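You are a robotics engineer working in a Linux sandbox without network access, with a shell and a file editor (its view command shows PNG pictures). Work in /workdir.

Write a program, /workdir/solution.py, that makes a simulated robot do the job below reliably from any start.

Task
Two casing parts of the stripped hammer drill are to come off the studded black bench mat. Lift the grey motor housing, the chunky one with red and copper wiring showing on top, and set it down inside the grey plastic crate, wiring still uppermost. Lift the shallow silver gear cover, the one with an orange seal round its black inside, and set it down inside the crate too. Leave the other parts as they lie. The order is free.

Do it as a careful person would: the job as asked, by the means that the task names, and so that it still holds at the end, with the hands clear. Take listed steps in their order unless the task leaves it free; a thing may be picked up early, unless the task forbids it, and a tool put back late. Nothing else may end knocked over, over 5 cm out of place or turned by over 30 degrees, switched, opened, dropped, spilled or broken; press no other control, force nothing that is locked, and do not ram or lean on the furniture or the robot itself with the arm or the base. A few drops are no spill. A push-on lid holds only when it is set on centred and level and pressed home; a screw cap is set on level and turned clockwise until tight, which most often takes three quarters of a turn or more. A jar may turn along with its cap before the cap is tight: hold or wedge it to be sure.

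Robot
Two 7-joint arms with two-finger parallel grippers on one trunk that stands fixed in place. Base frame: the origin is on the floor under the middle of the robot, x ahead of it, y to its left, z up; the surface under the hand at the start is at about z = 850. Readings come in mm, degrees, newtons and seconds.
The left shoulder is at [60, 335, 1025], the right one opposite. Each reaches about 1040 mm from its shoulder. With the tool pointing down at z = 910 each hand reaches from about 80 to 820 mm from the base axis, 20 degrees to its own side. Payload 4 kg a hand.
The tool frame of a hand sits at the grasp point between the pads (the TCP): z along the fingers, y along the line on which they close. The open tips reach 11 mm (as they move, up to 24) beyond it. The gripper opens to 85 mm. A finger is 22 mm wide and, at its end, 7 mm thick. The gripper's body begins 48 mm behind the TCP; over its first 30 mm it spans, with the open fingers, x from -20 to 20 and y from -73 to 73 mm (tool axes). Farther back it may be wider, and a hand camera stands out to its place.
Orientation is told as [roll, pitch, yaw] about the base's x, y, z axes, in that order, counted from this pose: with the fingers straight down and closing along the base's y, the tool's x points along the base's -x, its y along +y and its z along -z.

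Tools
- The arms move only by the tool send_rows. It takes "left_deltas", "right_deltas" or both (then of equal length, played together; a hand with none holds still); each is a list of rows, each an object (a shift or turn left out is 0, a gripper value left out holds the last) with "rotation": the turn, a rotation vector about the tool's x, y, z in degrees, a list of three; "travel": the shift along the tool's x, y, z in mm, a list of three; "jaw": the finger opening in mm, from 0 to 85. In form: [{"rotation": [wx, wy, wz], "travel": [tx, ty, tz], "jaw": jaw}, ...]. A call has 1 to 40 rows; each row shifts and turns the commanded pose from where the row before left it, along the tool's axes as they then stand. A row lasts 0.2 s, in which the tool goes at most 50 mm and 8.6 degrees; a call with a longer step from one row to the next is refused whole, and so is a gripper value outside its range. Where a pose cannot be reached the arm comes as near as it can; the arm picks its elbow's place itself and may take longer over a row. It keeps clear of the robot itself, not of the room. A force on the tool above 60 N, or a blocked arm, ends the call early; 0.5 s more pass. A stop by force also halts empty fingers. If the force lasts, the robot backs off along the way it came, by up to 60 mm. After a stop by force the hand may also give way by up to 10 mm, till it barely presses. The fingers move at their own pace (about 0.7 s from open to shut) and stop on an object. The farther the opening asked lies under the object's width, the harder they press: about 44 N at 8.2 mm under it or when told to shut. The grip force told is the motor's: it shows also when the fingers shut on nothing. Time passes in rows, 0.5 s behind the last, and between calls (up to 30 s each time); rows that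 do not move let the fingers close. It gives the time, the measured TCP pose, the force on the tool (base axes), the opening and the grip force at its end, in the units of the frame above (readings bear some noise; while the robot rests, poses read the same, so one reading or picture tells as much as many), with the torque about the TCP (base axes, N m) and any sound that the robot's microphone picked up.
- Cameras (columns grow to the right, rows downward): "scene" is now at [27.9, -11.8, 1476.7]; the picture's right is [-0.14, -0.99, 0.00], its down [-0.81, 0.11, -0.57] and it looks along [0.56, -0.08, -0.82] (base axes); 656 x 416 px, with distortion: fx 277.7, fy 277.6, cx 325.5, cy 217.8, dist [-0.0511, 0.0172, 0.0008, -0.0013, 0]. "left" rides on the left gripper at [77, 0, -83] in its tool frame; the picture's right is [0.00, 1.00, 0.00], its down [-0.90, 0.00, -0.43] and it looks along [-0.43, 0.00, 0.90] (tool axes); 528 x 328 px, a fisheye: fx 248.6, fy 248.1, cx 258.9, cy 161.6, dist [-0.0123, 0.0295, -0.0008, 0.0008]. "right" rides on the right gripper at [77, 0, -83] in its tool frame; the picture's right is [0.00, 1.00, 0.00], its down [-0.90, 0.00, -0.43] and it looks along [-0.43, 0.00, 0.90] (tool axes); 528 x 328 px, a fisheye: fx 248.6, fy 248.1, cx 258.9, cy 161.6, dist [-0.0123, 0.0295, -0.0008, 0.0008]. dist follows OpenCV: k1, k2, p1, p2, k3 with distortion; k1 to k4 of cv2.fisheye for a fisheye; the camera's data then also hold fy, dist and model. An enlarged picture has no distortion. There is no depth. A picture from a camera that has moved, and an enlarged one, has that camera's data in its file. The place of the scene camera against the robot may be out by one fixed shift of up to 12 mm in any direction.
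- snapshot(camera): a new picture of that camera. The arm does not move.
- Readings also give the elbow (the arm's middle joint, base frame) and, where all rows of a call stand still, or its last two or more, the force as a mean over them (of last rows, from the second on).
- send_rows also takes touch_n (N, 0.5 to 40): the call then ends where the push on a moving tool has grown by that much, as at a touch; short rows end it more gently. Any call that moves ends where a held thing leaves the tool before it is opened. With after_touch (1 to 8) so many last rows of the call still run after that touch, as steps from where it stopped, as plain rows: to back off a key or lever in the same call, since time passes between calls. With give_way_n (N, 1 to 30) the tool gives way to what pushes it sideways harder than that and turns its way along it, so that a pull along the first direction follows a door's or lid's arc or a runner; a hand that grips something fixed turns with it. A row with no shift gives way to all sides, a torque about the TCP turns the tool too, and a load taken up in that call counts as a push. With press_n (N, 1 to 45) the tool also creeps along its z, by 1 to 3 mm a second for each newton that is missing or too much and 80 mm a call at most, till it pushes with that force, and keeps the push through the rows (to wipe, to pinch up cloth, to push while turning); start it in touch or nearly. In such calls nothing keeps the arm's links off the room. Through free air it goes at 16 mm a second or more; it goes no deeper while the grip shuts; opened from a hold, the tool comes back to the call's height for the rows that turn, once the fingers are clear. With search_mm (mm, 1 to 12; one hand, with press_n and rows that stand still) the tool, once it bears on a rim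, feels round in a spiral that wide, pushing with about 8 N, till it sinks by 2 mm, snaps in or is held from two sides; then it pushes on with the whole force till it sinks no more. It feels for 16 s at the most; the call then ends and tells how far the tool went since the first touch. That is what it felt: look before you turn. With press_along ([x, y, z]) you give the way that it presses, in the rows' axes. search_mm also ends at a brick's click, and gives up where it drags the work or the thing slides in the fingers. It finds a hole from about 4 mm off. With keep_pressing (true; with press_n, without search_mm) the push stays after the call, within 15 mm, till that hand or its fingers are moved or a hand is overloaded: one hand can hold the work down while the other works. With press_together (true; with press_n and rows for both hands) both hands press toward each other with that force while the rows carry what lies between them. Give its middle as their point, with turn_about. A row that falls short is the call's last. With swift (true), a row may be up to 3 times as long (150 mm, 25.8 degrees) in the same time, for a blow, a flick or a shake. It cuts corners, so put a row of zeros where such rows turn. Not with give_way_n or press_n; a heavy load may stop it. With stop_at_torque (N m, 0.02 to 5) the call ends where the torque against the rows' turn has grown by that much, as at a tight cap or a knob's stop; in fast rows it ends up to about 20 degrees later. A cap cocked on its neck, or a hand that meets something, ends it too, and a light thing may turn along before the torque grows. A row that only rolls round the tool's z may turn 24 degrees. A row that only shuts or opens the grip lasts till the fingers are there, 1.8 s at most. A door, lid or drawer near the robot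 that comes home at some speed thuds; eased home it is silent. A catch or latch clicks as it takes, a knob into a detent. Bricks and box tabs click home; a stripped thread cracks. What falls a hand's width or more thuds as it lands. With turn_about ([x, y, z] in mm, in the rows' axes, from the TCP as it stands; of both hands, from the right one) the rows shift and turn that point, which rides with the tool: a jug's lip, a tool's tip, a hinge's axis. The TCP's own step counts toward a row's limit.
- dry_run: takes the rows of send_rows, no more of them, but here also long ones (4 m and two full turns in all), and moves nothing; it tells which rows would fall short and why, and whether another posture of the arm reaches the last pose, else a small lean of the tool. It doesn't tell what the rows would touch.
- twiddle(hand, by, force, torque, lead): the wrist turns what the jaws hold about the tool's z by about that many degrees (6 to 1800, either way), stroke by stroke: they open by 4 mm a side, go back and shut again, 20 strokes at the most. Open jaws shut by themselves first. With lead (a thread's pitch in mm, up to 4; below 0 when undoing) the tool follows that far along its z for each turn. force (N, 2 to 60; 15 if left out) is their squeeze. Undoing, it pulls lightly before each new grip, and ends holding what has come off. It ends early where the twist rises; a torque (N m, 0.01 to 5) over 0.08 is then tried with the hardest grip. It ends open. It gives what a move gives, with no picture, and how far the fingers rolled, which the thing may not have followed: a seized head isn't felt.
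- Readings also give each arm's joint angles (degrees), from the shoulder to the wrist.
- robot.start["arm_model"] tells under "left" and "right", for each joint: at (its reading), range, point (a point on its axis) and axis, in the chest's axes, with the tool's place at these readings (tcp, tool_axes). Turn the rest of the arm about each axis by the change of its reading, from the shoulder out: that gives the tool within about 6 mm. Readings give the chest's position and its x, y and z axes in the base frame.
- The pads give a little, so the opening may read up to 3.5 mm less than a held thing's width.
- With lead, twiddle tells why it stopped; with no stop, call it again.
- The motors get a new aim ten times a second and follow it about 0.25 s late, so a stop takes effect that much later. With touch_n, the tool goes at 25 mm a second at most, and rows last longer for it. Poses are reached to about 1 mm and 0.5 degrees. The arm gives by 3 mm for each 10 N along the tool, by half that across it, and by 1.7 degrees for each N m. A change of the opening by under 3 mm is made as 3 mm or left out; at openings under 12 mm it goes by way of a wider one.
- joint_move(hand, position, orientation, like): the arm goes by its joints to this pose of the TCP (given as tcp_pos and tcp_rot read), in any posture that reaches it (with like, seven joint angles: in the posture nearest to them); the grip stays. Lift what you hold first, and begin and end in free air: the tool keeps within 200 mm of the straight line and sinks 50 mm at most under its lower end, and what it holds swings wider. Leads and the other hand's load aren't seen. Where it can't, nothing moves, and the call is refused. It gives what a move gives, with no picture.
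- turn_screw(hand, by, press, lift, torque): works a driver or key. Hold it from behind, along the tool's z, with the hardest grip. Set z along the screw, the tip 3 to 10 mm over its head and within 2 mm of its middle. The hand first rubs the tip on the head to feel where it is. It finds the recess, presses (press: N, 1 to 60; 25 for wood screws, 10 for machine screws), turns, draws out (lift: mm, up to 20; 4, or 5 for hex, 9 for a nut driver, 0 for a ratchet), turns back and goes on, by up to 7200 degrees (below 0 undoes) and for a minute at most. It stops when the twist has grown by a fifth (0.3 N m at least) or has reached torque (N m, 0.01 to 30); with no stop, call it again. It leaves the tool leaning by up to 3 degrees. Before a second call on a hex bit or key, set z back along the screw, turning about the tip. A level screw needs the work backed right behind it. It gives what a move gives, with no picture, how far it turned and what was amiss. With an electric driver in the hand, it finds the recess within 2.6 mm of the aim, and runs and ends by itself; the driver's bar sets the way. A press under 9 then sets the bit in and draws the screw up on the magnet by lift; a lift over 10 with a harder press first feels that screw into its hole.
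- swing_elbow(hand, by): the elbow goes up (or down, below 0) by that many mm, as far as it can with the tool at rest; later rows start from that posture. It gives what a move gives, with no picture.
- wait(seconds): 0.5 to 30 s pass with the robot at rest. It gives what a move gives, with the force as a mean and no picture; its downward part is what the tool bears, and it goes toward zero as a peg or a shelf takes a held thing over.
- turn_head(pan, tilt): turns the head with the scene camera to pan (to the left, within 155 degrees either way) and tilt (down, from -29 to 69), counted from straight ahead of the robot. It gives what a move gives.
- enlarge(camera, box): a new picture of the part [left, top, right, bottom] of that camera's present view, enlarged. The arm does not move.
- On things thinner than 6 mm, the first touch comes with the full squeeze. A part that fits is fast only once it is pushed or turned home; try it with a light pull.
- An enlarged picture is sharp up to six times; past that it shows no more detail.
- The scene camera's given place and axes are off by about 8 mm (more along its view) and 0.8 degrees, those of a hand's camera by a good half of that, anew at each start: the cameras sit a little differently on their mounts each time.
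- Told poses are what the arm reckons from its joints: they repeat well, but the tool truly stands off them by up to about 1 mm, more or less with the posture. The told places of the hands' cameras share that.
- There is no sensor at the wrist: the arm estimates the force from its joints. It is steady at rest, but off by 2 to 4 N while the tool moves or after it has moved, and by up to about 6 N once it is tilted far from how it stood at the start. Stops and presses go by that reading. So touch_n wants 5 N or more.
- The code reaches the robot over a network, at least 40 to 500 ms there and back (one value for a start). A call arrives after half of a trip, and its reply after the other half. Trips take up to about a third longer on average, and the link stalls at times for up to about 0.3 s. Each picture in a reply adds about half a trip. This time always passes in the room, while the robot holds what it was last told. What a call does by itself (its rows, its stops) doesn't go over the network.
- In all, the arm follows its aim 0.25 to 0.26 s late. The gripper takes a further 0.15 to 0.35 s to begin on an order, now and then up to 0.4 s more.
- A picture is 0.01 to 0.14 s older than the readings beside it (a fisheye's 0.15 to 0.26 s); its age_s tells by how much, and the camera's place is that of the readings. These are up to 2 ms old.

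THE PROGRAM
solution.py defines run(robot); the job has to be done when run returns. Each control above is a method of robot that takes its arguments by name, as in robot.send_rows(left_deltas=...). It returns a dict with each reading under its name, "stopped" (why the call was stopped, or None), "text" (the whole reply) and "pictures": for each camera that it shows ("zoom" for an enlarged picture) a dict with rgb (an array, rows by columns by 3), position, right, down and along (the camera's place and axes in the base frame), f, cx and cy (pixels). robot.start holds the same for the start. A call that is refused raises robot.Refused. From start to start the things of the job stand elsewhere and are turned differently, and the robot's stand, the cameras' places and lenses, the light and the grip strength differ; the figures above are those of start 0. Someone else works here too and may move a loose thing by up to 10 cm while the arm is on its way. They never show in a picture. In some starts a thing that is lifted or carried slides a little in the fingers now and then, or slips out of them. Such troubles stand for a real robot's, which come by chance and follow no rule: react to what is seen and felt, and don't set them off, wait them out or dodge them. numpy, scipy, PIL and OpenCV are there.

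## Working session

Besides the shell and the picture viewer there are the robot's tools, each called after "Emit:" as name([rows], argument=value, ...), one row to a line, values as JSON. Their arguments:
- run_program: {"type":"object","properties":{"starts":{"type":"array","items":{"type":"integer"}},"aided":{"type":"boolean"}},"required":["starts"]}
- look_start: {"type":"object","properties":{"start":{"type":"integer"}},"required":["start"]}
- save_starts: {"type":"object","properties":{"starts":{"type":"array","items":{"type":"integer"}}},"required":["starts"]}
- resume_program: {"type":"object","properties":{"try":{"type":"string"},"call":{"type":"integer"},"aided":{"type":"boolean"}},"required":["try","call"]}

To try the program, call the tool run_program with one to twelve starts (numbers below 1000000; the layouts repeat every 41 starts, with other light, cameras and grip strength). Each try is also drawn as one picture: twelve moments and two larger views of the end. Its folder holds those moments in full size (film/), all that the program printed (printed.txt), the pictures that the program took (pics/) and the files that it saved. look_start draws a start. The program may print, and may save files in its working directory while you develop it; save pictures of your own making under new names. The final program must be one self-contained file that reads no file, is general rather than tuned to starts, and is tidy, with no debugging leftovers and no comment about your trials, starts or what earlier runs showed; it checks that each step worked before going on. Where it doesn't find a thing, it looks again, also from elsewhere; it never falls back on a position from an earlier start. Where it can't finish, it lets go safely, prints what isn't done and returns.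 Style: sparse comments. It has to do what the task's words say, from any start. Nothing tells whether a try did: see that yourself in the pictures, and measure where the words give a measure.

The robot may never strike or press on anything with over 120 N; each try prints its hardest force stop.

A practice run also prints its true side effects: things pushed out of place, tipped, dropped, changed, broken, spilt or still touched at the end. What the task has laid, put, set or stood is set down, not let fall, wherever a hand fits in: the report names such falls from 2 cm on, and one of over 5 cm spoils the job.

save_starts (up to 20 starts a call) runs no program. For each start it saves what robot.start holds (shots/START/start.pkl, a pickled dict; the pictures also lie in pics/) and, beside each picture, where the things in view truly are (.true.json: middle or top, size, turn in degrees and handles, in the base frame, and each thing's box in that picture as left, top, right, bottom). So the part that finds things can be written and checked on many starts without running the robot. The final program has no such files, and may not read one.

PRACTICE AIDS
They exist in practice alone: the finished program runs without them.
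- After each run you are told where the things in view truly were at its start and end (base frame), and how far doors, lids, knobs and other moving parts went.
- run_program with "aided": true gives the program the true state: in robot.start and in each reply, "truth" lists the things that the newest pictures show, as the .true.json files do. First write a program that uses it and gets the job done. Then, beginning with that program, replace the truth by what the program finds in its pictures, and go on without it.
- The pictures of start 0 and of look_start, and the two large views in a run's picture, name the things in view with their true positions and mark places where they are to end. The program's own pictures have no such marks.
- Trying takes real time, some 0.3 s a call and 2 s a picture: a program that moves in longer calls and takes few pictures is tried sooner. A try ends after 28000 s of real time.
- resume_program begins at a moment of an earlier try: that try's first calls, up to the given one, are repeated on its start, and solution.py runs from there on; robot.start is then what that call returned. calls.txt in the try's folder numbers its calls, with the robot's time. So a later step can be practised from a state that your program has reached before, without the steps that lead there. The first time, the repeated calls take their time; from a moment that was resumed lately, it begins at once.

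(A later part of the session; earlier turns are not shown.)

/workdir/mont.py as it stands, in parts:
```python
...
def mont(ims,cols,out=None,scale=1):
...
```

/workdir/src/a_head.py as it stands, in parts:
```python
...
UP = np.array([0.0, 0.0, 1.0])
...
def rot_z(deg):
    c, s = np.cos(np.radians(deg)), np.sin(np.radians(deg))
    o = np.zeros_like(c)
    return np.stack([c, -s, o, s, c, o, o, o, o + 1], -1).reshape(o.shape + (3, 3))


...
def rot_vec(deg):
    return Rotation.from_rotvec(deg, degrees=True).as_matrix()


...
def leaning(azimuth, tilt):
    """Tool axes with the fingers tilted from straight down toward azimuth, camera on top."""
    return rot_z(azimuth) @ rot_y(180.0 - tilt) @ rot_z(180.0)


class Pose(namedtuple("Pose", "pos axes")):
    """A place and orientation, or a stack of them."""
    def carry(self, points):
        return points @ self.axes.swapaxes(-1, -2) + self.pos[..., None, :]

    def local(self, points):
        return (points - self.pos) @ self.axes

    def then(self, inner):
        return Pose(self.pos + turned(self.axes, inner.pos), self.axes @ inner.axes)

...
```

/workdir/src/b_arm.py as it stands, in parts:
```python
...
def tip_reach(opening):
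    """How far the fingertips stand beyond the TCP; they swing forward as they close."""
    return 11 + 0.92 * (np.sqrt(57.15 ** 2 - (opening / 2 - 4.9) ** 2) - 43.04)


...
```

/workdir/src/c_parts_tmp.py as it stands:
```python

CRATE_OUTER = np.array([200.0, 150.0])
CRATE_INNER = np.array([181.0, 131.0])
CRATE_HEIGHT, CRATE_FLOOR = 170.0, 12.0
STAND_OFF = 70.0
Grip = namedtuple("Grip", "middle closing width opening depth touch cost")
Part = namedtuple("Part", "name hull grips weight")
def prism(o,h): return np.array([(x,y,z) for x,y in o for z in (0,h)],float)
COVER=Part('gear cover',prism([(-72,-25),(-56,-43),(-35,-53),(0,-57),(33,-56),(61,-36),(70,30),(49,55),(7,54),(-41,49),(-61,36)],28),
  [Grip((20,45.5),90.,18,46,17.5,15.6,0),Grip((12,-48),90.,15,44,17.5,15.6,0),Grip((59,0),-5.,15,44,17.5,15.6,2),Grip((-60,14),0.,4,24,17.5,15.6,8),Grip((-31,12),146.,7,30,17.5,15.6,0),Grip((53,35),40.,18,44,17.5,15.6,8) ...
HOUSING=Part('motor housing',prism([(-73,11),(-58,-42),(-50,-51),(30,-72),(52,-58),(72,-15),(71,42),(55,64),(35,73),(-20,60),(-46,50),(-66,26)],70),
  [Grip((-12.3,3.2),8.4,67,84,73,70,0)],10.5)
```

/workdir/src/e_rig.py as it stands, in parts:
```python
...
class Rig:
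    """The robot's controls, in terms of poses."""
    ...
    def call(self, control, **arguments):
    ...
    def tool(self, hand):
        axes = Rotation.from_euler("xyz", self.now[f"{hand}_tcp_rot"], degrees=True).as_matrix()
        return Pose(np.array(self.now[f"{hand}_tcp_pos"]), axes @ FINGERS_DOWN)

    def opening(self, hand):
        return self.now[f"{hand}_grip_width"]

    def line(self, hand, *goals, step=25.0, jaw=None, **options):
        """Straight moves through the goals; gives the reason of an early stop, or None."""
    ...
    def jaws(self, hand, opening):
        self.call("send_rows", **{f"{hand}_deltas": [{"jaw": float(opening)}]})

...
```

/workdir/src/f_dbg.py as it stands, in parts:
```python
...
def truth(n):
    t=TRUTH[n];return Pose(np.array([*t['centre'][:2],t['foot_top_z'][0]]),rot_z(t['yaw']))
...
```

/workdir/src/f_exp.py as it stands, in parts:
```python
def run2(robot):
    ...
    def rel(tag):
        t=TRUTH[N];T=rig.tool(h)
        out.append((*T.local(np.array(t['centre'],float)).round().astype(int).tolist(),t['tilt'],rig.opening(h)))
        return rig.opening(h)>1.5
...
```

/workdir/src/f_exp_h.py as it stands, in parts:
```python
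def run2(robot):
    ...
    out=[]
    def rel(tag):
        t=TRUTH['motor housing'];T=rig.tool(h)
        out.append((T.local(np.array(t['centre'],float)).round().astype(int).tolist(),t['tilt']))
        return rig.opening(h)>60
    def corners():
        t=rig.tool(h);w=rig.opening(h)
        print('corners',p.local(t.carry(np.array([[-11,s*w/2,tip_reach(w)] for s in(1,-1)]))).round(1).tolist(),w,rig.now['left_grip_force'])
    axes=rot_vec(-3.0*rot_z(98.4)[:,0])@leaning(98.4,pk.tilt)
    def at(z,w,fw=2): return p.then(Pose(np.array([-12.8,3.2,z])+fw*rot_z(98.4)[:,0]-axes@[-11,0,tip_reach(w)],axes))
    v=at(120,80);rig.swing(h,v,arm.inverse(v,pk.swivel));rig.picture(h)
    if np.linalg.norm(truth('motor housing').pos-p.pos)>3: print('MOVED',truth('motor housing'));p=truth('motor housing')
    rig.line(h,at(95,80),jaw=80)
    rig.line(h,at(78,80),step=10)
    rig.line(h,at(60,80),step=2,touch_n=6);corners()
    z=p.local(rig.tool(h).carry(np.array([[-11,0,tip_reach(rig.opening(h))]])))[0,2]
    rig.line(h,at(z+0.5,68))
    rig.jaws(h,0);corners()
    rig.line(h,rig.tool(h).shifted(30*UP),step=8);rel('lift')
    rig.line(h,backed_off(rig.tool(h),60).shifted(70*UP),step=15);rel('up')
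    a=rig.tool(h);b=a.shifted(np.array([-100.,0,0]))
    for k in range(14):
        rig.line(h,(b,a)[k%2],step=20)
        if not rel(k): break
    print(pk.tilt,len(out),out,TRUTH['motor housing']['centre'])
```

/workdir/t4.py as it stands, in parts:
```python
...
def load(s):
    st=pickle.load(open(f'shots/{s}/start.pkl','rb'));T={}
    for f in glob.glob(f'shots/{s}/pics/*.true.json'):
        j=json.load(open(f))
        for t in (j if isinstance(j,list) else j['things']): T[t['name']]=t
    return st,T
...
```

Emit:
run_program(starts=[2,7,13,0], aided=true)

```text
start 2: the program ran to its end; ended at 32 s after 16 calls; force stops 0; side effects: none; picture: runs/014_start2/film.png
truly, at the start (base frame, mm): motor housing middle [772.0, 236.0, 894.0], turned -90.0 degrees; parts crate top [409.0, -325.0, 862.0], turned 178.0 degrees; gear cover middle [778.0, -46.0, 865.0], turned -90.0 degrees; hammer cord middle [530.0, 476.0, 862.0]; finished-work crate middle [409.0, -325.0, 935.0], turned 178.0 degrees; cord clamp middle [604.0, 430.0, 853.0], turned -90.0 degrees; hammer plug middle [487.0, 315.0, 866.0], turned -60.0 degrees; small digital scale tare button middle [339.0, 685.0, 759.0], slid to -0.0 (shut 0.0, open 2.0); 27 mm case screw middle [652.0, 395.0, 854.0], turned 81.0 degrees; small digital scale middle [425.0, 740.0, 749.0], turned -90.0 degrees; oval bearing flange middle [689.0, 409.0, 856.0], turned -90.0 degrees; wired suppressor middle [715.0, 445.0, 857.0], turned -90.0 degrees; hammer rear handle middle [778.0, 534.0, 879.0], turned -90.0 degrees; long hex bolt middle [668.0, 333.0, 856.0], turned -116.0 degrees; hammer trigger middle [793.0, 493.0, 883.0], slid to -0.0 (shut 0.0, open 5.0); rubber grommet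 middle [744.0, 414.0, 857.0], turned -62.0 degrees
truly, at the end (base frame, mm): motor housing middle [772.0, 236.0, 894.0], turned -90.0 degrees; parts crate top [409.0, -325.0, 862.0], turned 178.0 degrees; gear cover middle [763.0, -107.0, 865.0], turned -92.0 degrees; wire snap ring middle [669.0, -36.0, 851.0], turned -90.0 degrees; flange screw middle [717.0, 63.0, 856.0], turned 178.0 degrees; flange screw middle [642.0, 48.0, 856.0], turned 115.0 degrees; hammer cord middle [530.0, 476.0, 862.0]; flange screw middle [692.0, 94.0, 856.0], turned 94.0 degrees; 160 mm driver bit middle [835.0, 102.0, 853.0], turned 87.0 degrees; motor cover middle [825.0, 87.0, 873.0], turned -90.0 degrees; bit case lid middle [869.0, -320.0, 870.0], turned to -0.0 degrees (shut 0.0, open 170.0); green bit case middle [870.0, -320.0, 858.0], turned 94.0 degrees; flange screw middle [741.0, 136.0, 856.0], turned -150.0 degrees; shift lever middle [1023.0, -141.0, 861.0], turned -90.0 degrees; blue screw tray middle [1023.0, -141.0, 865.0], turned -76.0 degrees; thin 185 mm driver bit middle [904.0, 129.0, 853.0], turned 111.0 degrees
truly, parts that move: small digital scale tare button slides from 0 (shut) to 2 (open) mm: -0 at the start, -0 to -0 on the way, -0 at the end; hammer trigger slides from 0 (shut) to 5 (open) mm: -0 at the start, -0 to -0 on the way, -0 at the end; bit case lid turns from 0 (shut) to 170 (open) degrees: -0 at the start, -0 to -0 on the way, -0 at the end
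corners [[80.1, -3.7, 16.6], [36.2, 0.0, 16.8]] 44.0 0.0
corners [[66.5, -3.6, 18.4], [49.5, -2.0, 18.6]] 17.0 44.3
31.6 send_rows right [767.9, -103.8, 1000.7] [0.0, 16.1, 174.8] F [2.4, -0.6, 0.6] [0.04, 0.26, 0.18] w 0.0 35.7 q [22, 57, 5, 25, 2, 84, -24] stopped in row 4 (right hand): the held thing left the tool; the commanded pose is now the measured one 
Grip(middle=(59, 0), closing=-5.0, width=15, opening=44, depth=17.5, touch=15.6, cost=2) 16.0 5 [(-16, -56, 25, 0, 17.0), (-21, -52, 40, 14, 14.4), (-24, -43, 65, 40, 3.0), (-24, -43, 65, 40, 3.0), (-42, 4, 129, 0, 0.0)] [763.0, -107.0, 865.0]

start 7: the program ran to its end; ended at 33 s after 15 calls; force stops 0; side effects: gear cover was dropped, not set down; gear cover was let fall 7 cm into its place; picture: runs/014_start7/film.png
truly, at the start (base frame, mm): motor housing middle [822.0, 236.0, 894.0], turned -90.0 degrees; parts crate top [363.0, -343.0, 862.0], turned 90.0 degrees; gear cover middle [828.0, -46.0, 865.0], turned -90.0 degrees; hammer cord middle [580.0, 476.0, 862.0]; finished-work crate middle [363.0, -343.0, 935.0], turned 90.0 degrees; cord clamp middle [654.0, 430.0, 853.0], turned -90.0 degrees; small digital scale tare button middle [389.0, 685.0, 759.0], slid to -0.0 (shut 0.0, open 2.0); hammer plug middle [537.0, 315.0, 866.0], turned -60.0 degrees; small digital scale middle [475.0, 740.0, 749.0], turned -90.0 degrees; 27 mm case screw middle [702.0, 395.0, 854.0], turned 81.0 degrees; oval bearing flange middle [739.0, 409.0, 856.0], turned -90.0 degrees; wired suppressor middle [765.0, 445.0, 857.0], turned -90.0 degrees; long hex bolt middle [718.0, 333.0, 856.0], turned -116.0 degrees; rubber grommet middle [794.0, 414.0, 857.0], turned -62.0 degrees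; hammer rear handle middle [828.0, 534.0, 879.0], turned -90.0 degrees; hammer trigger middle [843.0, 493.0, 883.0], slid to -0.0 (shut 0.0, open 5.0)
truly, at the end (base frame, mm): motor housing middle [822.0, 236.0, 894.0], turned -90.0 degrees; parts crate top [363.0, -343.0, 862.0], turned 90.0 degrees; gear cover middle [811.0, -153.0, 865.0], turned -75.0 degrees; wire snap ring middle [719.0, -36.0, 851.0], turned -90.0 degrees; hammer cord middle [580.0, 476.0, 862.0]; flange screw middle [767.0, 63.0, 856.0], turned 178.0 degrees; flange screw middle [692.0, 48.0, 856.0], turned 115.0 degrees; flange screw middle [742.0, 94.0, 856.0], turned 94.0 degrees; 160 mm driver bit middle [885.0, 102.0, 853.0], turned 87.0 degrees; motor cover middle [875.0, 87.0, 873.0], turned -90.0 degrees; cord clamp middle [654.0, 430.0, 853.0], turned -90.0 degrees; small digital scale tare button middle [389.0, 685.0, 759.0], slid to -0.0 (shut 0.0, open 2.0); bit case lid middle [919.0, -320.0, 870.0], turned to -0.0 degrees (shut 0.0, open 170.0); cord clamp screw middle [673.0, 433.0, 853.0], turned 100.0 degrees; flange screw middle [791.0, 136.0, 856.0], turned -150.0 degrees; green bit case middle [920.0, -320.0, 858.0], turned 94.0 degrees
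truly, parts that move: small digital scale tare button slides from 0 (shut) to 2 (open) mm: -0 at the start, -0 to -0 on the way, -0 at the end; hammer trigger slides from 0 (shut) to 5 (open) mm: -0 at the start, -0 to -0 on the way, -0 at the end; bit case lid turns from 0 (shut) to 170 (open) degrees: -0 at the start, -0 to -0 on the way, -0 at the end
corners [[81.3, -3.0, 17.1], [36.9, 0.7, 17.2]] 44.5 0.1
corners [[66.8, -4.5, 18.0], [49.2, -2.8, 18.2]] 17.7 37.5
33.1 send_rows right [796.4, -102.6, 1051.9] [-0.2, 25.4, 174.7] F [-0.1, 0.1, 0.8] [0.21, -0.03, 0.05] w 0.0 30.6 q [22, 54, 0, 25, 11, 78, -27] stopped in row 4 (right hand): the held thing left the tool; the commanded pose is now the measured one 
Grip(middle=(59, 0), closing=-5.0, width=15, opening=44, depth=17.5, touch=15.6, cost=2) 25.0 4 [(-16, -57, 25, 0, 17.7), (-23, -53, 39, 14, 14.8), (-28, -45, 53, 31, 12.5), (-63, 49, 177, 0, 0.0)] [811.0, -153.0, 865.0]

start 13: the program ran to its end; ended at 29 s after 15 calls; force stops 0; side effects: none; picture: runs/014_start13/film.png
truly, at the start (base frame, mm): motor housing middle [872.0, 136.0, 894.0], turned -90.0 degrees; parts crate top [366.0, -290.0, 862.0], turned 88.0 degrees; gear cover middle [921.0, -174.0, 865.0], turned 86.0 degrees; finished-work crate middle [366.0, -290.0, 935.0], turned 88.0 degrees; small digital scale tare button middle [439.0, 585.0, 759.0], slid to -0.0 (shut 0.0, open 2.0); hammer cord middle [630.0, 376.0, 862.0]; hammer gear case middle [670.0, -44.0, 894.0], turned -67.0 degrees; crank gear in the case middle [614.0, 56.0, 917.0], turned to -0.0 degrees (shut 0.0, open 360.0); small digital scale middle [525.0, 640.0, 749.0], turned -90.0 degrees
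truly, at the end (base frame, mm): motor housing middle [872.0, 136.0, 894.0], turned -90.0 degrees; parts crate top [366.0, -290.0, 862.0], turned 88.0 degrees; gear cover middle [911.0, -192.0, 865.0], turned 86.0 degrees; flange screw middle [817.0, -37.0, 856.0], turned 178.0 degrees; bit case lid middle [969.0, -420.0, 870.0], turned to -0.0 degrees (shut 0.0, open 170.0); green bit case middle [970.0, -420.0, 858.0], turned 94.0 degrees; flange screw middle [792.0, -6.0, 856.0], turned 94.0 degrees; motor cover middle [925.0, -13.0, 873.0], turned -90.0 degrees; 160 mm driver bit middle [935.0, 2.0, 853.0], turned 87.0 degrees; shift lever middle [1122.0, -241.0, 861.0], turned -90.0 degrees; blue screw tray middle [1122.0, -241.0, 865.0], turned -76.0 degrees; flange screw middle [841.0, 36.0, 856.0], turned -150.0 degrees; hammer gear case middle [670.0, -44.0, 894.0], turned -67.0 degrees; thin 185 mm driver bit middle [1004.0, 29.0, 853.0], turned 111.0 degrees; nail brush middle [935.0, -540.0, 867.0], turned 0.0 degrees; small digital scale tare button middle [439.0, 585.0, 759.0], slid to -0.0 (shut 0.0, open 2.0)
truly, parts that move: small digital scale tare button slides from 0 (shut) to 2 (open) mm: -0 at the start, -0 to -0 on the way, -0 at the end; crank gear in the case turns from 0 (shut) to 360 (open) degrees: -0 at the start, -0 to -0 on the way, -0 at the end; bit case lid turns from 0 (shut) to 170 (open) degrees: -0 at the start, -0 to -0 on the way, -0 at the end; hammer armature turns from 0 (shut) to 360 (open) degrees: -0 at the start, -0 to -0 on the way, -0 at the end
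corners [[-73.7, 12.2, 11.5], [-49.6, 12.2, 11.4]] 24.1 0.0
corners [[-61.1, 16.8, 14.9], [-56.0, 16.8, 14.9]] 5.1 20.1
27.2 send_rows right [873.5, -229.6, 972.3] [0.2, 40.0, 176.1] F [-0.3, -0.9, -0.5] [-0.02, -0.04, 0.25] w 0.0 16.5 q [10, 50, -1, 56, 18, 36, -25] stopped in row 5 (right hand): the held thing left the tool; the commanded pose is now the measured one 
Grip(middle=(-60, 14), closing=0.0, width=4, opening=24, depth=17.5, touch=15.6, cost=8) 40.0 4 [(3, -59, 35, 0, 5.1), (-10, -55, 46, 16, 2.7), (-42, -40, 104, 0, 0.0), (-90, -42, 193, 0, 0.0)] [911.0, -192.0, 865.0]

start 0: the program ran to its end; ended at 54 s after 28 calls; force stops 0; side effects: gear cover tipped; gear cover is still touched; picture: runs/014_start0/film.png
truly, at the start (base frame, mm): motor housing middle [822.0, 186.0, 894.0], turned -90.0 degrees; parts crate top [390.0, -330.0, 862.0], turned -90.0 degrees; gear cover middle [849.0, -136.0, 865.0], turned -120.0 degrees; finished-work crate middle [390.0, -330.0, 935.0], turned -90.0 degrees; hammer cord middle [580.0, 426.0, 862.0]; small digital scale tare button middle [389.0, 635.0, 759.0], slid to -0.0 (shut 0.0, open 2.0); cord clamp middle [654.0, 380.0, 853.0], turned -90.0 degrees; small digital scale middle [475.0, 690.0, 749.0], turned -90.0 degrees; hammer plug middle [537.0, 265.0, 866.0], turned -60.0 degrees; oval bearing flange middle [739.0, 359.0, 856.0], turned -90.0 degrees; wired suppressor middle [765.0, 395.0, 857.0], turned -90.0 degrees; hammer rear handle middle [828.0, 484.0, 879.0], turned -90.0 degrees; long hex bolt middle [718.0, 283.0, 856.0], turned -116.0 degrees; hammer trigger middle [843.0, 443.0, 883.0], slid to -0.0 (shut 0.0, open 5.0); rubber grommet middle [794.0, 364.0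, 857.0], turned -62.0 degrees; hammer gear case middle [620.0, 6.0, 894.0], turned -67.0 degrees
truly, at the end (base frame, mm): motor housing middle [822.0, 186.0, 894.0], turned -90.0 degrees; parts crate top [390.0, -330.0, 862.0], turned -90.0 degrees; gear cover middle [823.0, -143.0, 929.0], turned -116.0 degrees; wire snap ring middle [719.0, -86.0, 851.0], turned -90.0 degrees; flange screw middle [767.0, 13.0, 856.0], turned 178.0 degrees; flange screw middle [692.0, -2.0, 856.0], turned 115.0 degrees; flange screw middle [742.0, 44.0, 856.0], turned 94.0 degrees; 160 mm driver bit middle [885.0, 52.0, 853.0], turned 87.0 degrees; motor cover middle [875.0, 37.0, 873.0], turned -90.0 degrees; hammer cord middle [580.0, 426.0, 862.0]; flange screw middle [791.0, 86.0, 856.0], turned -150.0 degrees; hammer gear case middle [620.0, 6.0, 894.0], turned -67.0 degrees; bit case lid middle [919.0, -370.0, 870.0], turned to -0.0 degrees (shut 0.0, open 170.0); green bit case middle [920.0, -370.0, 858.0], turned 94.0 degrees; thin 185 mm driver bit middle [954.0, 79.0, 853.0], turned 111.0 degrees; shift lever middle [1073.0, -191.0, 861.0], turned -90.0 degrees
truly, parts that move: small digital scale tare button slides from 0 (shut) to 2 (open) mm: -0 at the start, -0 to -0 on the way, -0 at the end; hammer trigger slides from 0 (shut) to 5 (open) mm: -0 at the start, -0 to -0 on the way, -0 at the end; bit case lid turns from 0 (shut) to 170 (open) degrees: -0 at the start, -0 to -0 on the way, -0 at the end
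corners [[13.4, -25.7, 17.2], [13.3, -69.4, 16.9]] 43.7 0.1
corners [[15.9, -37.6, 21.1], [15.9, -55.8, 20.8]] 18.2 43.6
Grip(middle=(12, -48), closing=90.0, width=15, opening=44, depth=17.5, touch=15.6, cost=0) 25.0 17 [(1, 45, 34, 2, 18.2), (-5, 41, 49, 19, 14.1), (-14, 32, 66, 42, 2.3), (-15, 32, 67, 42, 2.3), (-15, 31, 67, 42, 2.3), (-15, 31, 67, 42, 2.3), (-15, 31, 67, 42, 2.3), (-17, 29, 69, 45, 2.3), (-18, 29, 70, 46, 2.3), (-17, 28, 69, 46, 2.3), (-18, 29, 70, 46, 2.3), (-18, 28, 70, 46, 2.3), (-17, 28, 70, 46, 2.3), (-18, 28, 69, 46, 2.3), (-18, 28, 69, 46, 2.3), (-17, 28, 70, 46, 2.3), (-18, 28, 69, 47, 2.3)] [823.0, -143.0, 929.0]
```

```bash
cd /workdir; python3 - <<'E'
import pickle,mont,numpy as np
V=pickle.load(open('views.pkl','rb'))
R=[v for v in V if v[0]=='right']
for i,v in enumerate(R): print(i,np.round(v[3]['position']),np.round(v[3]['along'],2))
idx=np.argsort([v[3]['along'][2] for v in R])[::-1][:6];print(idx)
mont.mont([R[i][3]['rgb'][...,::-1].copy() for i in idx],3,'v/a.png',1.2)
E
```

```text
0 [ 791. -147. 1070.] [-0. -0. -1.]
1 [ 750. -159. 1066.] [ 0.2   0.05 -0.98]
2 [ 694. -172. 1044.] [ 0.48  0.12 -0.87]
3 [ 763. -208. 1059.] [ 0.14  0.29 -0.95]
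4 [ 803. -197. 1065.] [-0.06  0.25 -0.97]
5 [ 764. -253. 1037.] [ 0.13  0.53 -0.84]
6 [ 778.  -98. 1064.] [ 0.06 -0.25 -0.97]
7 [ 738. -108. 1059.] [ 0.26 -0.2  -0.95]
8 [ 717.  -66. 1038.] [ 0.37 -0.41 -0.84]
9 [ 738. -117. 1076.] [ 0.21 -0.15 -0.97]
10 [ 764. -179. 1066.] [ 0.14  0.15 -0.98]
11 [ 826. -141. 1068.] [-0.18 -0.04 -0.98]
12 [ 842. -135. 1064.] [-0.26 -0.06 -0.96]
[ 8  5  2  7  3 12]
```

View /workdir/v/a.png

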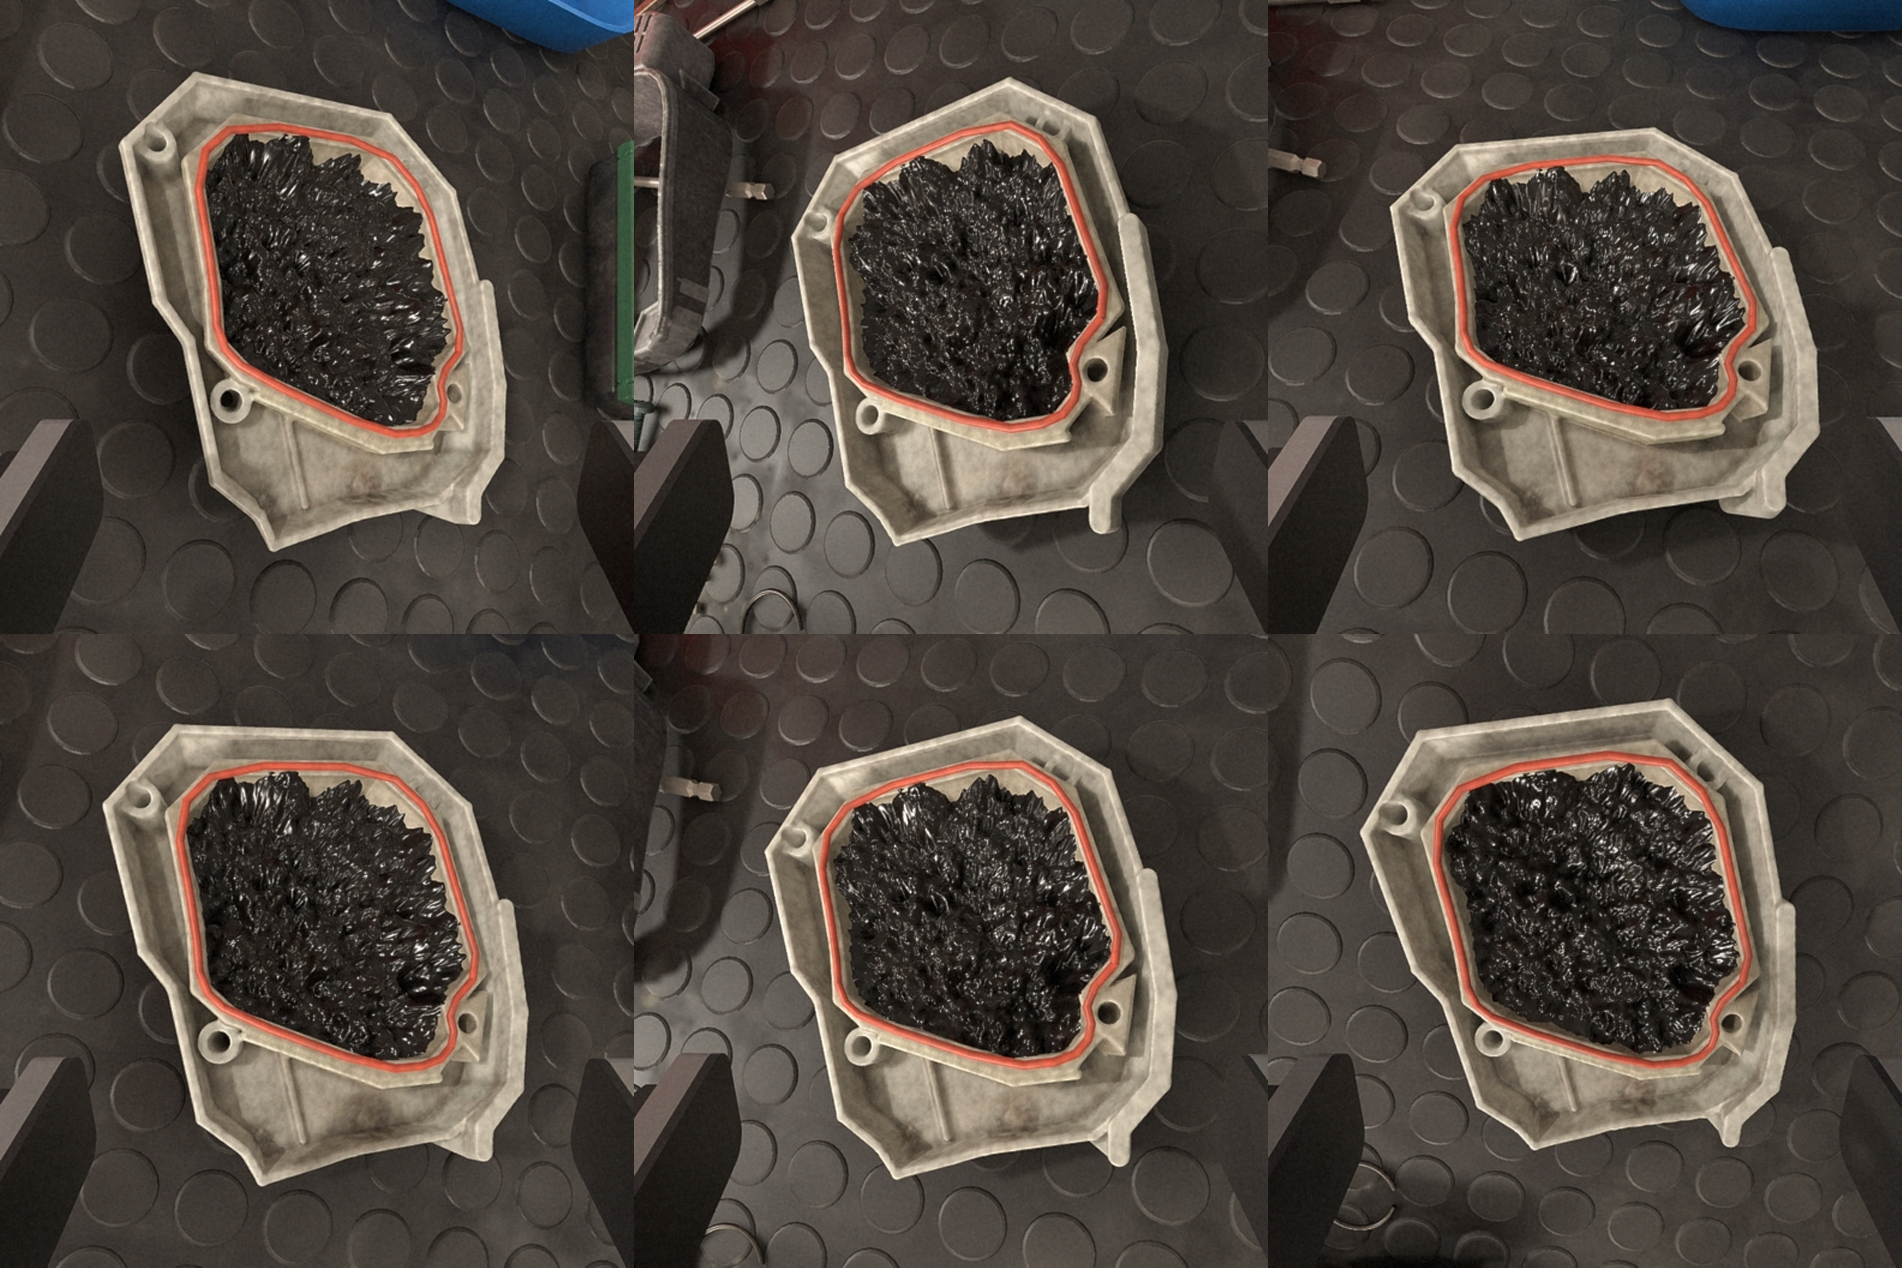

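```bash
cd /workdir/src; cp f_exp.py f_exp_c.py; python3 - <<'E'
s=open('f_exp_h.py').read()
s=s.replace("out.append((T.local(np.array(t['centre'],float)).round().astype(int).tolist(),t['tilt']))","out.append((*T.local(np.array(t['centre'],float)).round().astype(int).tolist(),t['tilt'],rig.opening(h)))")
s=s.replace("rig.opening(h)>60","rig.opening(h)>44")
s=s.replace("axes=rot_vec(-3.0*rot_z(98.4)[:,0])@leaning(98.4,pk.tilt)","axes=leaning(78.,pk.tilt)")
s=s.replace("def at(z,w,fw=2): return p.then(Pose(np.array([-12.8,3.2,z])+fw*rot_z(98.4)[:,0]","def at(z,w,fw=1): return p.then(Pose(np.array([-4.8,8.8,z])+fw*rot_z(78.)[:,0]")
s=s.replace(",80)",",60)").replace("jaw=80","jaw=60").replace("at(z+0.5,68)","at(z+0.5,51)").replace("at(78,60)","at(80,60)")
open('f_exp.py','w').write(s)
E
cat a_head.py c_parts_tmp.py b_arm.py d_plan.py e_rig.py f_dbg.py f_exp.py > ../solution.py
```

```text
(no output)
```

Emit:
run_program(starts=[2,7,13,14], aided=true)

```text
start 2: the program ran to its end; ended at 33 s after 13 calls; force stops 0; side effects: motor housing was dropped, not set down; motor housing was let fall 13 cm into its place; picture: runs/015_start2/film.png
truly, at the start (base frame, mm): motor housing middle [772.0, 236.0, 894.0], turned -90.0 degrees; parts crate top [409.0, -325.0, 862.0], turned 178.0 degrees; gear cover middle [778.0, -46.0, 865.0], turned -90.0 degrees; hammer cord middle [530.0, 476.0, 862.0]; finished-work crate middle [409.0, -325.0, 935.0], turned 178.0 degrees; cord clamp middle [604.0, 430.0, 853.0], turned -90.0 degrees; hammer plug middle [487.0, 315.0, 866.0], turned -60.0 degrees; small digital scale tare button middle [339.0, 685.0, 759.0], slid to -0.0 (shut 0.0, open 2.0); 27 mm case screw middle [652.0, 395.0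, 854.0], turned 81.0 degrees; small digital scale middle [425.0, 740.0, 749.0], turned -90.0 degrees; oval bearing flange middle [689.0, 409.0, 856.0], turned -90.0 degrees; wired suppressor middle [715.0, 445.0, 857.0], turned -90.0 degrees; hammer rear handle middle [778.0, 534.0, 879.0], turned -90.0 degrees; long hex bolt middle [668.0, 333.0, 856.0], turned -116.0 degrees; hammer trigger middle [793.0, 493.0, 883.0], slid to -0.0 (shut 0.0, open 5.0); rubber grommet middle [744.0, 414.0, 857.0], turned -62.0 degrees
truly, at the end (base frame, mm): motor housing middle [757.0, 249.0, 894.0], turned -58.0 degrees; parts crate top [409.0, -325.0, 862.0], turned 178.0 degrees; gear cover middle [778.0, -46.0, 865.0], turned -90.0 degrees; cordless detail sander middle [979.0, 282.0, 1081.0], turned 5.0 degrees; finished-work crate middle [409.0, -325.0, 935.0], turned 178.0 degrees; ribbed clamp block middle [709.0, 327.0, 858.0], turned -90.0 degrees; hammer armature middle [595.0, 209.0, 893.0], turned to -1.1 degrees (shut 0.0, open 360.0); flange screw middle [741.0, 136.0, 856.0], turned -150.0 degrees; long hex bolt middle [668.0, 333.0, 856.0], turned -116.0 degrees; 150 mm driver bit middle [898.0, 195.0, 853.0], turned -75.0 degrees; motor cover middle [825.0, 87.0, 873.0], turned -90.0 degrees; hammer side handle middle [839.0, 387.0, 869.0], turned -90.0 degrees; rubber grommet middle [744.0, 414.0, 857.0], turned -62.0 degrees; flange screw middle [692.0, 94.0, 856.0], turned 94.0 degrees; oval bearing flange middle [689.0, 409.0, 856.0], turned -90.0 degrees; 160 mm driver bit middle [835.0, 102.0, 853.0], turned 87.0 degrees
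truly, parts that move: small digital scale tare button slides from 0 (shut) to 2 (open) mm: -0 at the start, -0 to -0 on the way, -0 at the end; hammer trigger slides from 0 (shut) to 5 (open) mm: -0 at the start, -0 to -0 on the way, -0 at the end; hammer armature turns from 0 (shut) to 360 (open) degrees: -0 at the start, -1.1 to -0 on the way, -1.1 at the end; crank gear in the case turns from 0 (shut) to 360 (open) degrees: -0 at the start, -0 to -0 on the way, -0 at the end
corners [[24.2, 3.2, 73.7], [-34.8, 15.9, 74.1]] 60.3 0.0
corners [[21.9, 3.8, 74.9], [-29.1, 14.7, 74.7]] 52.2 43.4
32.5 send_rows left [751.4, 247.2, 1101.8] [0.4, 27.4, 168.2] F [-0.4, 0.7, -1.6] [-0.06, -0.1, -0.11] w 1.5 1.7 q [32, 44, 67, 56, -55, 77, 31] stopped in row 6 (left hand): the held thing left the tool; the commanded pose is now the measured one 
28.0 6 [(-32, 6, 44, 1, 52.2), (-32, 5, 44, 1, 52.2), (-32, 5, 44, 1, 52.2), (-33, 5, 45, 1, 52.2), (-32, 5, 53, 9, 50.0), (-91, -4, 187, 0, 1.5)] [757.0, 249.0, 894.0]

start 7: the program ran to its end; ended at 26 s after 10 calls; force stops 0; side effects: motor housing was let fall 3 cm into its place; picture: runs/015_start7/film.png
truly, at the start (base frame, mm): motor housing middle [822.0, 236.0, 894.0], turned -90.0 degrees; parts crate top [363.0, -343.0, 862.0], turned 90.0 degrees; gear cover middle [828.0, -46.0, 865.0], turned -90.0 degrees; hammer cord middle [580.0, 476.0, 862.0]; finished-work crate middle [363.0, -343.0, 935.0], turned 90.0 degrees; cord clamp middle [654.0, 430.0, 853.0], turned -90.0 degrees; small digital scale tare button middle [389.0, 685.0, 759.0], slid to -0.0 (shut 0.0, open 2.0); hammer plug middle [537.0, 315.0, 866.0], turned -60.0 degrees; small digital scale middle [475.0, 740.0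, 749.0], turned -90.0 degrees; 27 mm case screw middle [702.0, 395.0, 854.0], turned 81.0 degrees; oval bearing flange middle [739.0, 409.0, 856.0], turned -90.0 degrees; wired suppressor middle [765.0, 445.0, 857.0], turned -90.0 degrees; long hex bolt middle [718.0, 333.0, 856.0], turned -116.0 degrees; rubber grommet middle [794.0, 414.0, 857.0], turned -62.0 degrees; hammer rear handle middle [828.0, 534.0, 879.0], turned -90.0 degrees; hammer trigger middle [843.0, 493.0, 883.0], slid to -0.0 (shut 0.0, open 5.0)
truly, at the end (base frame, mm): motor housing middle [834.0, 236.0, 894.0], turned -88.0 degrees; parts crate top [363.0, -343.0, 862.0], turned 90.0 degrees; gear cover middle [828.0, -46.0, 865.0], turned -90.0 degrees; hammer armature middle [646.0, 209.0, 893.0], turned to -0.0 degrees (shut 0.0, open 360.0); ribbed clamp block middle [759.0, 327.0, 858.0], turned -90.0 degrees; long hex bolt middle [718.0, 333.0, 856.0], turned -116.0 degrees; flange screw middle [791.0, 136.0, 856.0], turned -150.0 degrees; crank gear in the case middle [564.0, 156.0, 917.0], turned to -0.0 degrees (shut 0.0, open 360.0); flange screw middle [742.0, 94.0, 856.0], turned 94.0 degrees; 27 mm case screw middle [702.0, 395.0, 854.0], turned 81.0 degrees; oval bearing flange middle [739.0, 409.0, 856.0], turned -90.0 degrees; hammer gear case middle [620.0, 56.0, 894.0], turned -67.0 degrees; rubber grommet middle [794.0, 414.0, 857.0], turned -62.0 degrees; flange screw middle [767.0, 63.0, 856.0], turned 178.0 degrees; hammer plug middle [537.0, 315.0, 866.0], turned -60.0 degrees; 22 mm case screw middle [708.0, 435.0, 854.0], turned -22.0 degrees
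truly, parts that move: small digital scale tare button slides from 0 (shut) to 2 (open) mm: -0 at the start, -0 to -0 on the way, -0 at the end; hammer trigger slides from 0 (shut) to 5 (open) mm: -0 at the start, -0 to -0 on the way, -0 at the end; hammer armature turns from 0 (shut) to 360 (open) degrees: -0 at the start, -0 to -0 on the way, -0 at the end; crank gear in the case turns from 0 (shut) to 360 (open) degrees: -0 at the start, -0 to -0 on the way, -0 at the end
corners [[24.5, 3.6, 71.7], [-34.4, 16.4, 71.8]] 60.3 0.1
corners [[22.5, 4.2, 73.1], [-28.8, 15.1, 73.0]] 52.5 37.8
22.6 send_rows left [827.9, 241.6, 974.4] [0.5, 39.9, 168.4] F [2.4, -0.8, -0.1] [0.11, 0.22, 0.07] w 42.1 0.0 q [32, 53, 60, 71, -76, 50, 50] stopped in row 4 (left hand): the held thing left the tool; the commanded pose is now the measured one 
23.6 send_rows left [826.8, 242.3, 978.4] [0.5, 39.9, 168.5] F [2.0, -1.8, -0.6] [0.02, 0.11, 0.12] w 0.0 30.8 q [32, 53, 61, 71, -75, 50, 50] stopped in row 1 (left hand): the held thing left the tool; the commanded pose is now the measured one 
40.0 3 [(-46, 4, 66, 0, 42.1), (-48, 4, 70, 0, 0.0), (27, -17, 132, 0, 0.0)] [834.0, 236.0, 894.0]

start 13: the program ran to its end; ended at 29 s after 11 calls; force stops 0; side effects: motor housing was dropped, not set down; motor housing was let fall 11 cm into its place; picture: runs/015_start13/film.png
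truly, at the start (base frame, mm): motor housing middle [872.0, 136.0, 894.0], turned -90.0 degrees; parts crate top [366.0, -290.0, 862.0], turned 88.0 degrees; gear cover middle [921.0, -174.0, 865.0], turned 86.0 degrees; finished-work crate middle [366.0, -290.0, 935.0], turned 88.0 degrees; small digital scale tare button middle [439.0, 585.0, 759.0], slid to -0.0 (shut 0.0, open 2.0); hammer cord middle [630.0, 376.0, 862.0]; hammer gear case middle [670.0, -44.0, 894.0], turned -67.0 degrees; crank gear in the case middle [614.0, 56.0, 917.0], turned to -0.0 degrees (shut 0.0, open 360.0); small digital scale middle [525.0, 640.0, 749.0], turned -90.0 degrees
truly, at the end (base frame, mm): motor housing middle [886.0, 152.0, 894.0], turned -129.0 degrees; parts crate top [366.0, -290.0, 862.0], turned 88.0 degrees; gear cover middle [921.0, -174.0, 865.0], turned 86.0 degrees; finished-work crate middle [366.0, -290.0, 935.0], turned 88.0 degrees; hammer armature middle [695.0, 109.0, 893.0], turned to 41.7 degrees (shut 0.0, open 360.0); ribbed clamp block middle [809.0, 227.0, 858.0], turned -90.0 degrees; long hex bolt middle [768.0, 233.0, 856.0], turned -116.0 degrees; crank gear in the case middle [613.0, 56.0, 917.0], turned to 8.3 degrees (shut 0.0, open 360.0); oval bearing flange middle [789.0, 309.0, 856.0], turned -90.0 degrees; 22 mm case screw middle [769.0, 302.0, 854.0], turned 163.0 degrees; rubber grommet middle [844.0, 314.0, 857.0], turned -62.0 degrees; 24 mm case screw middle [758.0, 318.0, 854.0], turned -143.0 degrees; hammer gear case middle [670.0, -45.0, 894.0], turned -67.0 degrees; hammer side handle middle [939.0, 287.0, 869.0], turned -90.0 degrees; 22 mm case screw middle [758.0, 335.0, 854.0], turned -22.0 degrees; 20 mm case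 screw middle [765.0, 339.0, 854.0], turned 159.0 degrees
truly, parts that move: small digital scale tare button slides from 0 (shut) to 2 (open) mm: -0 at the start, -0 to -0 on the way, -0 at the end; crank gear in the case turns from 0 (shut) to 360 (open) degrees: -0 at the start, -0 to 8.3 on the way, 8.3 at the end; hammer armature turns from 0 (shut) to 360 (open) degrees: -0 at the start, -0 to 41.7 on the way, 41.7 at the end
corners [[25.3, 3.6, 70.6], [-33.8, 16.4, 70.7]] 60.5 0.2
corners [[22.6, 3.3, 71.8], [-28.6, 14.2, 71.8]] 52.4 20.9
28.6 send_rows left [800.8, 153.9, 1078.0] [0.3, 54.7, 168.3] F [-1.5, -4.0, -2.9] [0.27, -0.67, 0.45] w 0.0 16.9 q [51, 48, 74, 84, -90, 43, 57] stopped in row 5 (left hand): the held thing left the tool; the commanded pose is now the measured one 
55.0 4 [(-34, 5, 39, 16, 52.4), (-34, 4, 39, 16, 52.4), (-41, 4, 43, 13, 50.7), (-102, -16, 175, 0, 0.0)] [886.0, 152.0, 894.0]

start 14: the program ran to its end; ended at 20 s after 10 calls; force stops 0; side effects: none; picture: runs/015_start14/film.png
truly, at the start (base frame, mm): motor housing middle [822.0, 136.0, 894.0], turned -90.0 degrees; parts crate top [390.0, -380.0, 862.0], turned -90.0 degrees; gear cover middle [839.0, -176.0, 865.0], turned 105.0 degrees; finished-work crate middle [390.0, -380.0, 935.0], turned -90.0 degrees; crank gear in the case middle [564.0, 56.0, 917.0], turned to -0.0 degrees (shut 0.0, open 360.0); hammer gear case middle [620.0, -44.0, 894.0], turned -67.0 degrees; press ram middle [690.0, -670.0, 1042.0], slid to 0.0 (shut 0.0, open 32.0); hammer armature middle [646.0, 109.0, 893.0], turned to -0.0 degrees (shut 0.0, open 360.0); hammer plug middle [537.0, 215.0, 866.0], turned -60.0 degrees; face gear middle [405.0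, -710.0, 857.0], turned -90.0 degrees; flange screw middle [742.0, -6.0, 856.0], turned 94.0 degrees; nail brush middle [885.0, -540.0, 867.0], turned 0.0 degrees; flange screw middle [767.0, -37.0, 856.0], turned 178.0 degrees; bit case lid middle [919.0, -420.0, 870.0], turned to -0.0 degrees (shut 0.0, open 170.0)
truly, at the end (base frame, mm): motor housing middle [833.0, 137.0, 894.0], turned -88.0 degrees; parts crate top [390.0, -380.0, 862.0], turned -90.0 degrees; gear cover middle [839.0, -176.0, 865.0], turned 105.0 degrees; finished-work crate middle [390.0, -380.0, 935.0], turned -90.0 degrees; hammer armature middle [646.0, 109.0, 893.0], turned to -0.0 degrees (shut 0.0, open 360.0); crank gear in the case middle [564.0, 56.0, 917.0], turned to -0.0 degrees (shut 0.0, open 360.0); long hex bolt middle [718.0, 233.0, 856.0], turned -116.0 degrees; ribbed clamp block middle [759.0, 227.0, 858.0], turned -90.0 degrees; hammer gear case middle [620.0, -44.0, 894.0], turned -67.0 degrees; hammer plug middle [537.0, 215.0, 866.0], turned -60.0 degrees; 22 mm case screw middle [719.0, 302.0, 854.0], turned 163.0 degrees; flange screw middle [791.0, 36.0, 856.0], turned -150.0 degrees; oval bearing flange middle [739.0, 309.0, 856.0], turned -90.0 degrees; flange screw middle [742.0, -6.0, 856.0], turned 94.0 degrees; 24 mm case screw middle [708.0, 318.0, 854.0], turned -143.0 degrees; cord clamp middle [654.0, 330.0, 853.0], turned -90.0 degrees
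truly, parts that move: crank gear in the case turns from 0 (shut) to 360 (open) degrees: -0 at the start, -0 to -0 on the way, -0 at the end; press ram slides from 0 (shut) to 32 (open) mm: 0 at the start, 0 to 0 on the way, 0 at the end; hammer armature turns from 0 (shut) to 360 (open) degrees: -0 at the start, -0 to -0 on the way, -0 at the end; bit case lid turns from 0 (shut) to 170 (open) degrees: -0 at the start, -0 to -0 on the way, -0 at the end; sander switch slides from 0 (shut) to 7 (open) mm: 0 at the start, 0 to 0 on the way, 0 at the end
corners [[25.3, 3.7, 72.1], [-33.9, 16.3, 72.1]] 60.5 0.4
corners [[22.0, 2.9, 72.8], [-29.3, 13.8, 73.1]] 52.5 35.8
16.0 send_rows left [825.1, 142.4, 975.4] [0.2, 46.0, 168.3] F [1.3, -1.0, -0.4] [0.11, 0.23, 0.06] w 40.0 1.9 q [45, 56, 67, 76, -85, 43, 49] stopped in row 4 (left hand): the held thing left the tool; the commanded pose is now the measured one 
46.0 3 [(-52, 3, 63, 0, 40.0), (-103, 4, 172, 0, 0.0), (-36, -17, 242, 0, 0.0)] [833.0, 137.0, 894.0]
```

```bash
cd /workdir/src; cp f_exp.py f_exp_h2.py; cat > f_exp.py <<'E'
def run2(robot):
    rig=Rig(robot)
    for t in robot.start['truth']: TRUTH[t['name']]=t
    h='left';arm=rig.arms[h];p=truth('motor housing')
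    axes=leaning(78.,55.)
    def at(z,w,fw=1): return p.then(Pose(np.array([-4.8,8.8,z])+fw*rot_z(78.)[:,0]-axes@[-11,0,tip_reach(w)],axes))
    def corners(tag=''):
        t=rig.tool(h);w=rig.opening(h);T=TRUTH['motor housing']
        print(tag,p.local(t.carry(np.array([[-11,0,tip_reach(w)]]))).round(1).tolist(),w,rig.now['left_grip_force'],rig.now['left_force'],T['centre'],T['yaw'],T['tilt'])
    for z in (86,84,82,79,76,73):
        rig.line(h,at(z,51),jaw=62);rig.jaws(h,62);rig.jaws(h,0);corners(z);rig.jaws(h,62)
    rig.line(h,at(82,51));rig.jaws(h,0);corners('grip')
    d=(-2*UP)@rig.tool(h).axes
    for k in range(9):
        r=rig.call('send_rows',left_deltas=[{'travel':d.tolist()},{},{}]);corners(k)
        if r['stopped']: break
E
cat a_head.py c_parts_tmp.py b_arm.py d_plan.py e_rig.py f_dbg.py f_exp.py > ../solution.py
```

```text
(no output)
```

Emit:
resume_program(try="015_start13", call=3, aided=true)

```text
start 13: the program ran to its end; ended at 58 s after 35 calls; force stops 0; side effects: motor housing is still touched; picture: runs/016_start13/film.png
truly, at the start (base frame, mm): motor housing middle [872.0, 136.0, 894.0], turned -90.0 degrees; parts crate top [366.0, -290.0, 862.0], turned 88.0 degrees; gear cover middle [921.0, -174.0, 865.0], turned 86.0 degrees; finished-work crate middle [366.0, -290.0, 935.0], turned 88.0 degrees; small digital scale tare button middle [439.0, 585.0, 759.0], slid to -0.0 (shut 0.0, open 2.0); hammer cord middle [630.0, 376.0, 862.0]; hammer gear case middle [670.0, -44.0, 894.0], turned -67.0 degrees; crank gear in the case middle [614.0, 56.0, 917.0], turned to -0.0 degrees (shut 0.0, open 360.0); small digital scale middle [525.0, 640.0, 749.0], turned -90.0 degrees
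truly, at the end (base frame, mm): motor housing middle [872.0, 135.0, 894.0], turned -88.0 degrees; parts crate top [366.0, -290.0, 862.0], turned 88.0 degrees; gear cover middle [921.0, -174.0, 865.0], turned 86.0 degrees; ribbed clamp block middle [809.0, 227.0, 858.0], turned -90.0 degrees; 150 mm driver bit middle [998.0, 95.0, 853.0], turned -75.0 degrees; long hex bolt middle [768.0, 233.0, 856.0], turned -116.0 degrees; motor cover middle [925.0, -13.0, 873.0], turned -90.0 degrees; finished-work crate middle [366.0, -290.0, 935.0], turned 88.0 degrees; hammer armature middle [696.0, 109.0, 893.0], turned to -0.0 degrees (shut 0.0, open 360.0); 160 mm driver bit middle [935.0, 2.0, 853.0], turned 87.0 degrees; thick 185 mm driver bit middle [1040.0, 119.0, 853.0], turned -43.0 degrees; hammer side handle middle [939.0, 287.0, 869.0], turned -90.0 degrees; rubber grommet middle [844.0, 314.0, 857.0], turned -62.0 degrees; flat steel drift middle [1035.0, 66.0, 853.0], turned -62.0 degrees; oval bearing flange middle [789.0, 309.0, 856.0], turned -90.0 degrees; thin 185 mm driver bit middle [1004.0, 29.0, 853.0], turned 111.0 degrees
truly, parts that move: small digital scale tare button slides from 0 (shut) to 2 (open) mm: -0 at the start, -0 to -0 on the way, -0 at the end; crank gear in the case turns from 0 (shut) to 360 (open) degrees: -0 at the start, -0 to -0 on the way, -0 at the end; hammer armature turns from 0 (shut) to 360 (open) degrees: -0 at the start, -0 to -0 on the way, -0 at the end
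86 [[-5.0, 12.5, 86.1]] 0.0 11.3 [-1.9, -4.5, 1.3] [872.0, 135.0, 894.0] -90.0 0
84 [[-2.1, 9.5, 84.5]] 50.3 21.1 [-1.5, -7.1, 0.2] [872.0, 135.0, 894.0] -90.0 0
82 [[-2.4, 9.3, 82.4]] 50.7 20.4 [-4.3, -5.9, -1.1] [872.0, 135.0, 894.0] -89.0 0
79 [[-2.4, 10.1, 79.4]] 51.3 21.1 [-1.9, -6.6, 0.1] [872.0, 135.0, 894.0] -89.0 0
76 [[-2.8, 9.2, 76.6]] 51.7 21.0 [-1.3, -4.9, -1.7] [872.0, 135.0, 894.0] -89.0 0
73 [[-2.8, 9.2, 72.7]] 52.0 20.7 [-1.0, -6.7, -2.3] [872.0, 135.0, 894.0] -89.0 0
grip [[-2.3, 9.1, 82.4]] 50.7 20.6 [-2.5, -8.2, -1.9] [872.0, 135.0, 894.0] -89.0 0
0 [[-2.4, 9.2, 82.4]] 50.7 21.4 [-2.5, -8.6, 0.0] [872.0, 135.0, 894.0] -88.0 0
1 [[-2.4, 9.2, 82.3]] 50.7 20.6 [-2.8, -8.4, 1.9] [872.0, 135.0, 894.0] -88.0 0
2 [[-2.4, 9.2, 82.3]] 50.7 21.0 [-3.9, -8.8, 3.8] [872.0, 135.0, 894.0] -88.0 0
3 [[-2.4, 9.2, 82.3]] 50.7 20.7 [-3.9, -8.7, 5.8] [872.0, 135.0, 894.0] -88.0 0
4 [[-2.4, 9.3, 82.4]] 50.7 20.8 [-4.5, -8.8, 7.7] [872.0, 135.0, 894.0] -88.0 0
5 [[-2.3, 9.2, 82.4]] 50.7 20.7 [-5.2, -8.7, 9.3] [872.0, 135.0, 894.0] -88.0 0
6 [[-2.3, 9.3, 82.3]] 50.7 21.0 [-5.6, -8.6, 11.3] [872.0, 135.0, 894.0] -88.0 0
7 [[-2.4, 9.3, 82.4]] 50.7 20.5 [-6.2, -8.8, 13.3] [872.0, 135.0, 894.0] -88.0 0
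8 [[-2.4, 9.3, 82.3]] 50.7 20.9 [-6.5, -8.5, 14.1] [872.0, 135.0, 894.0] -88.0 0
```

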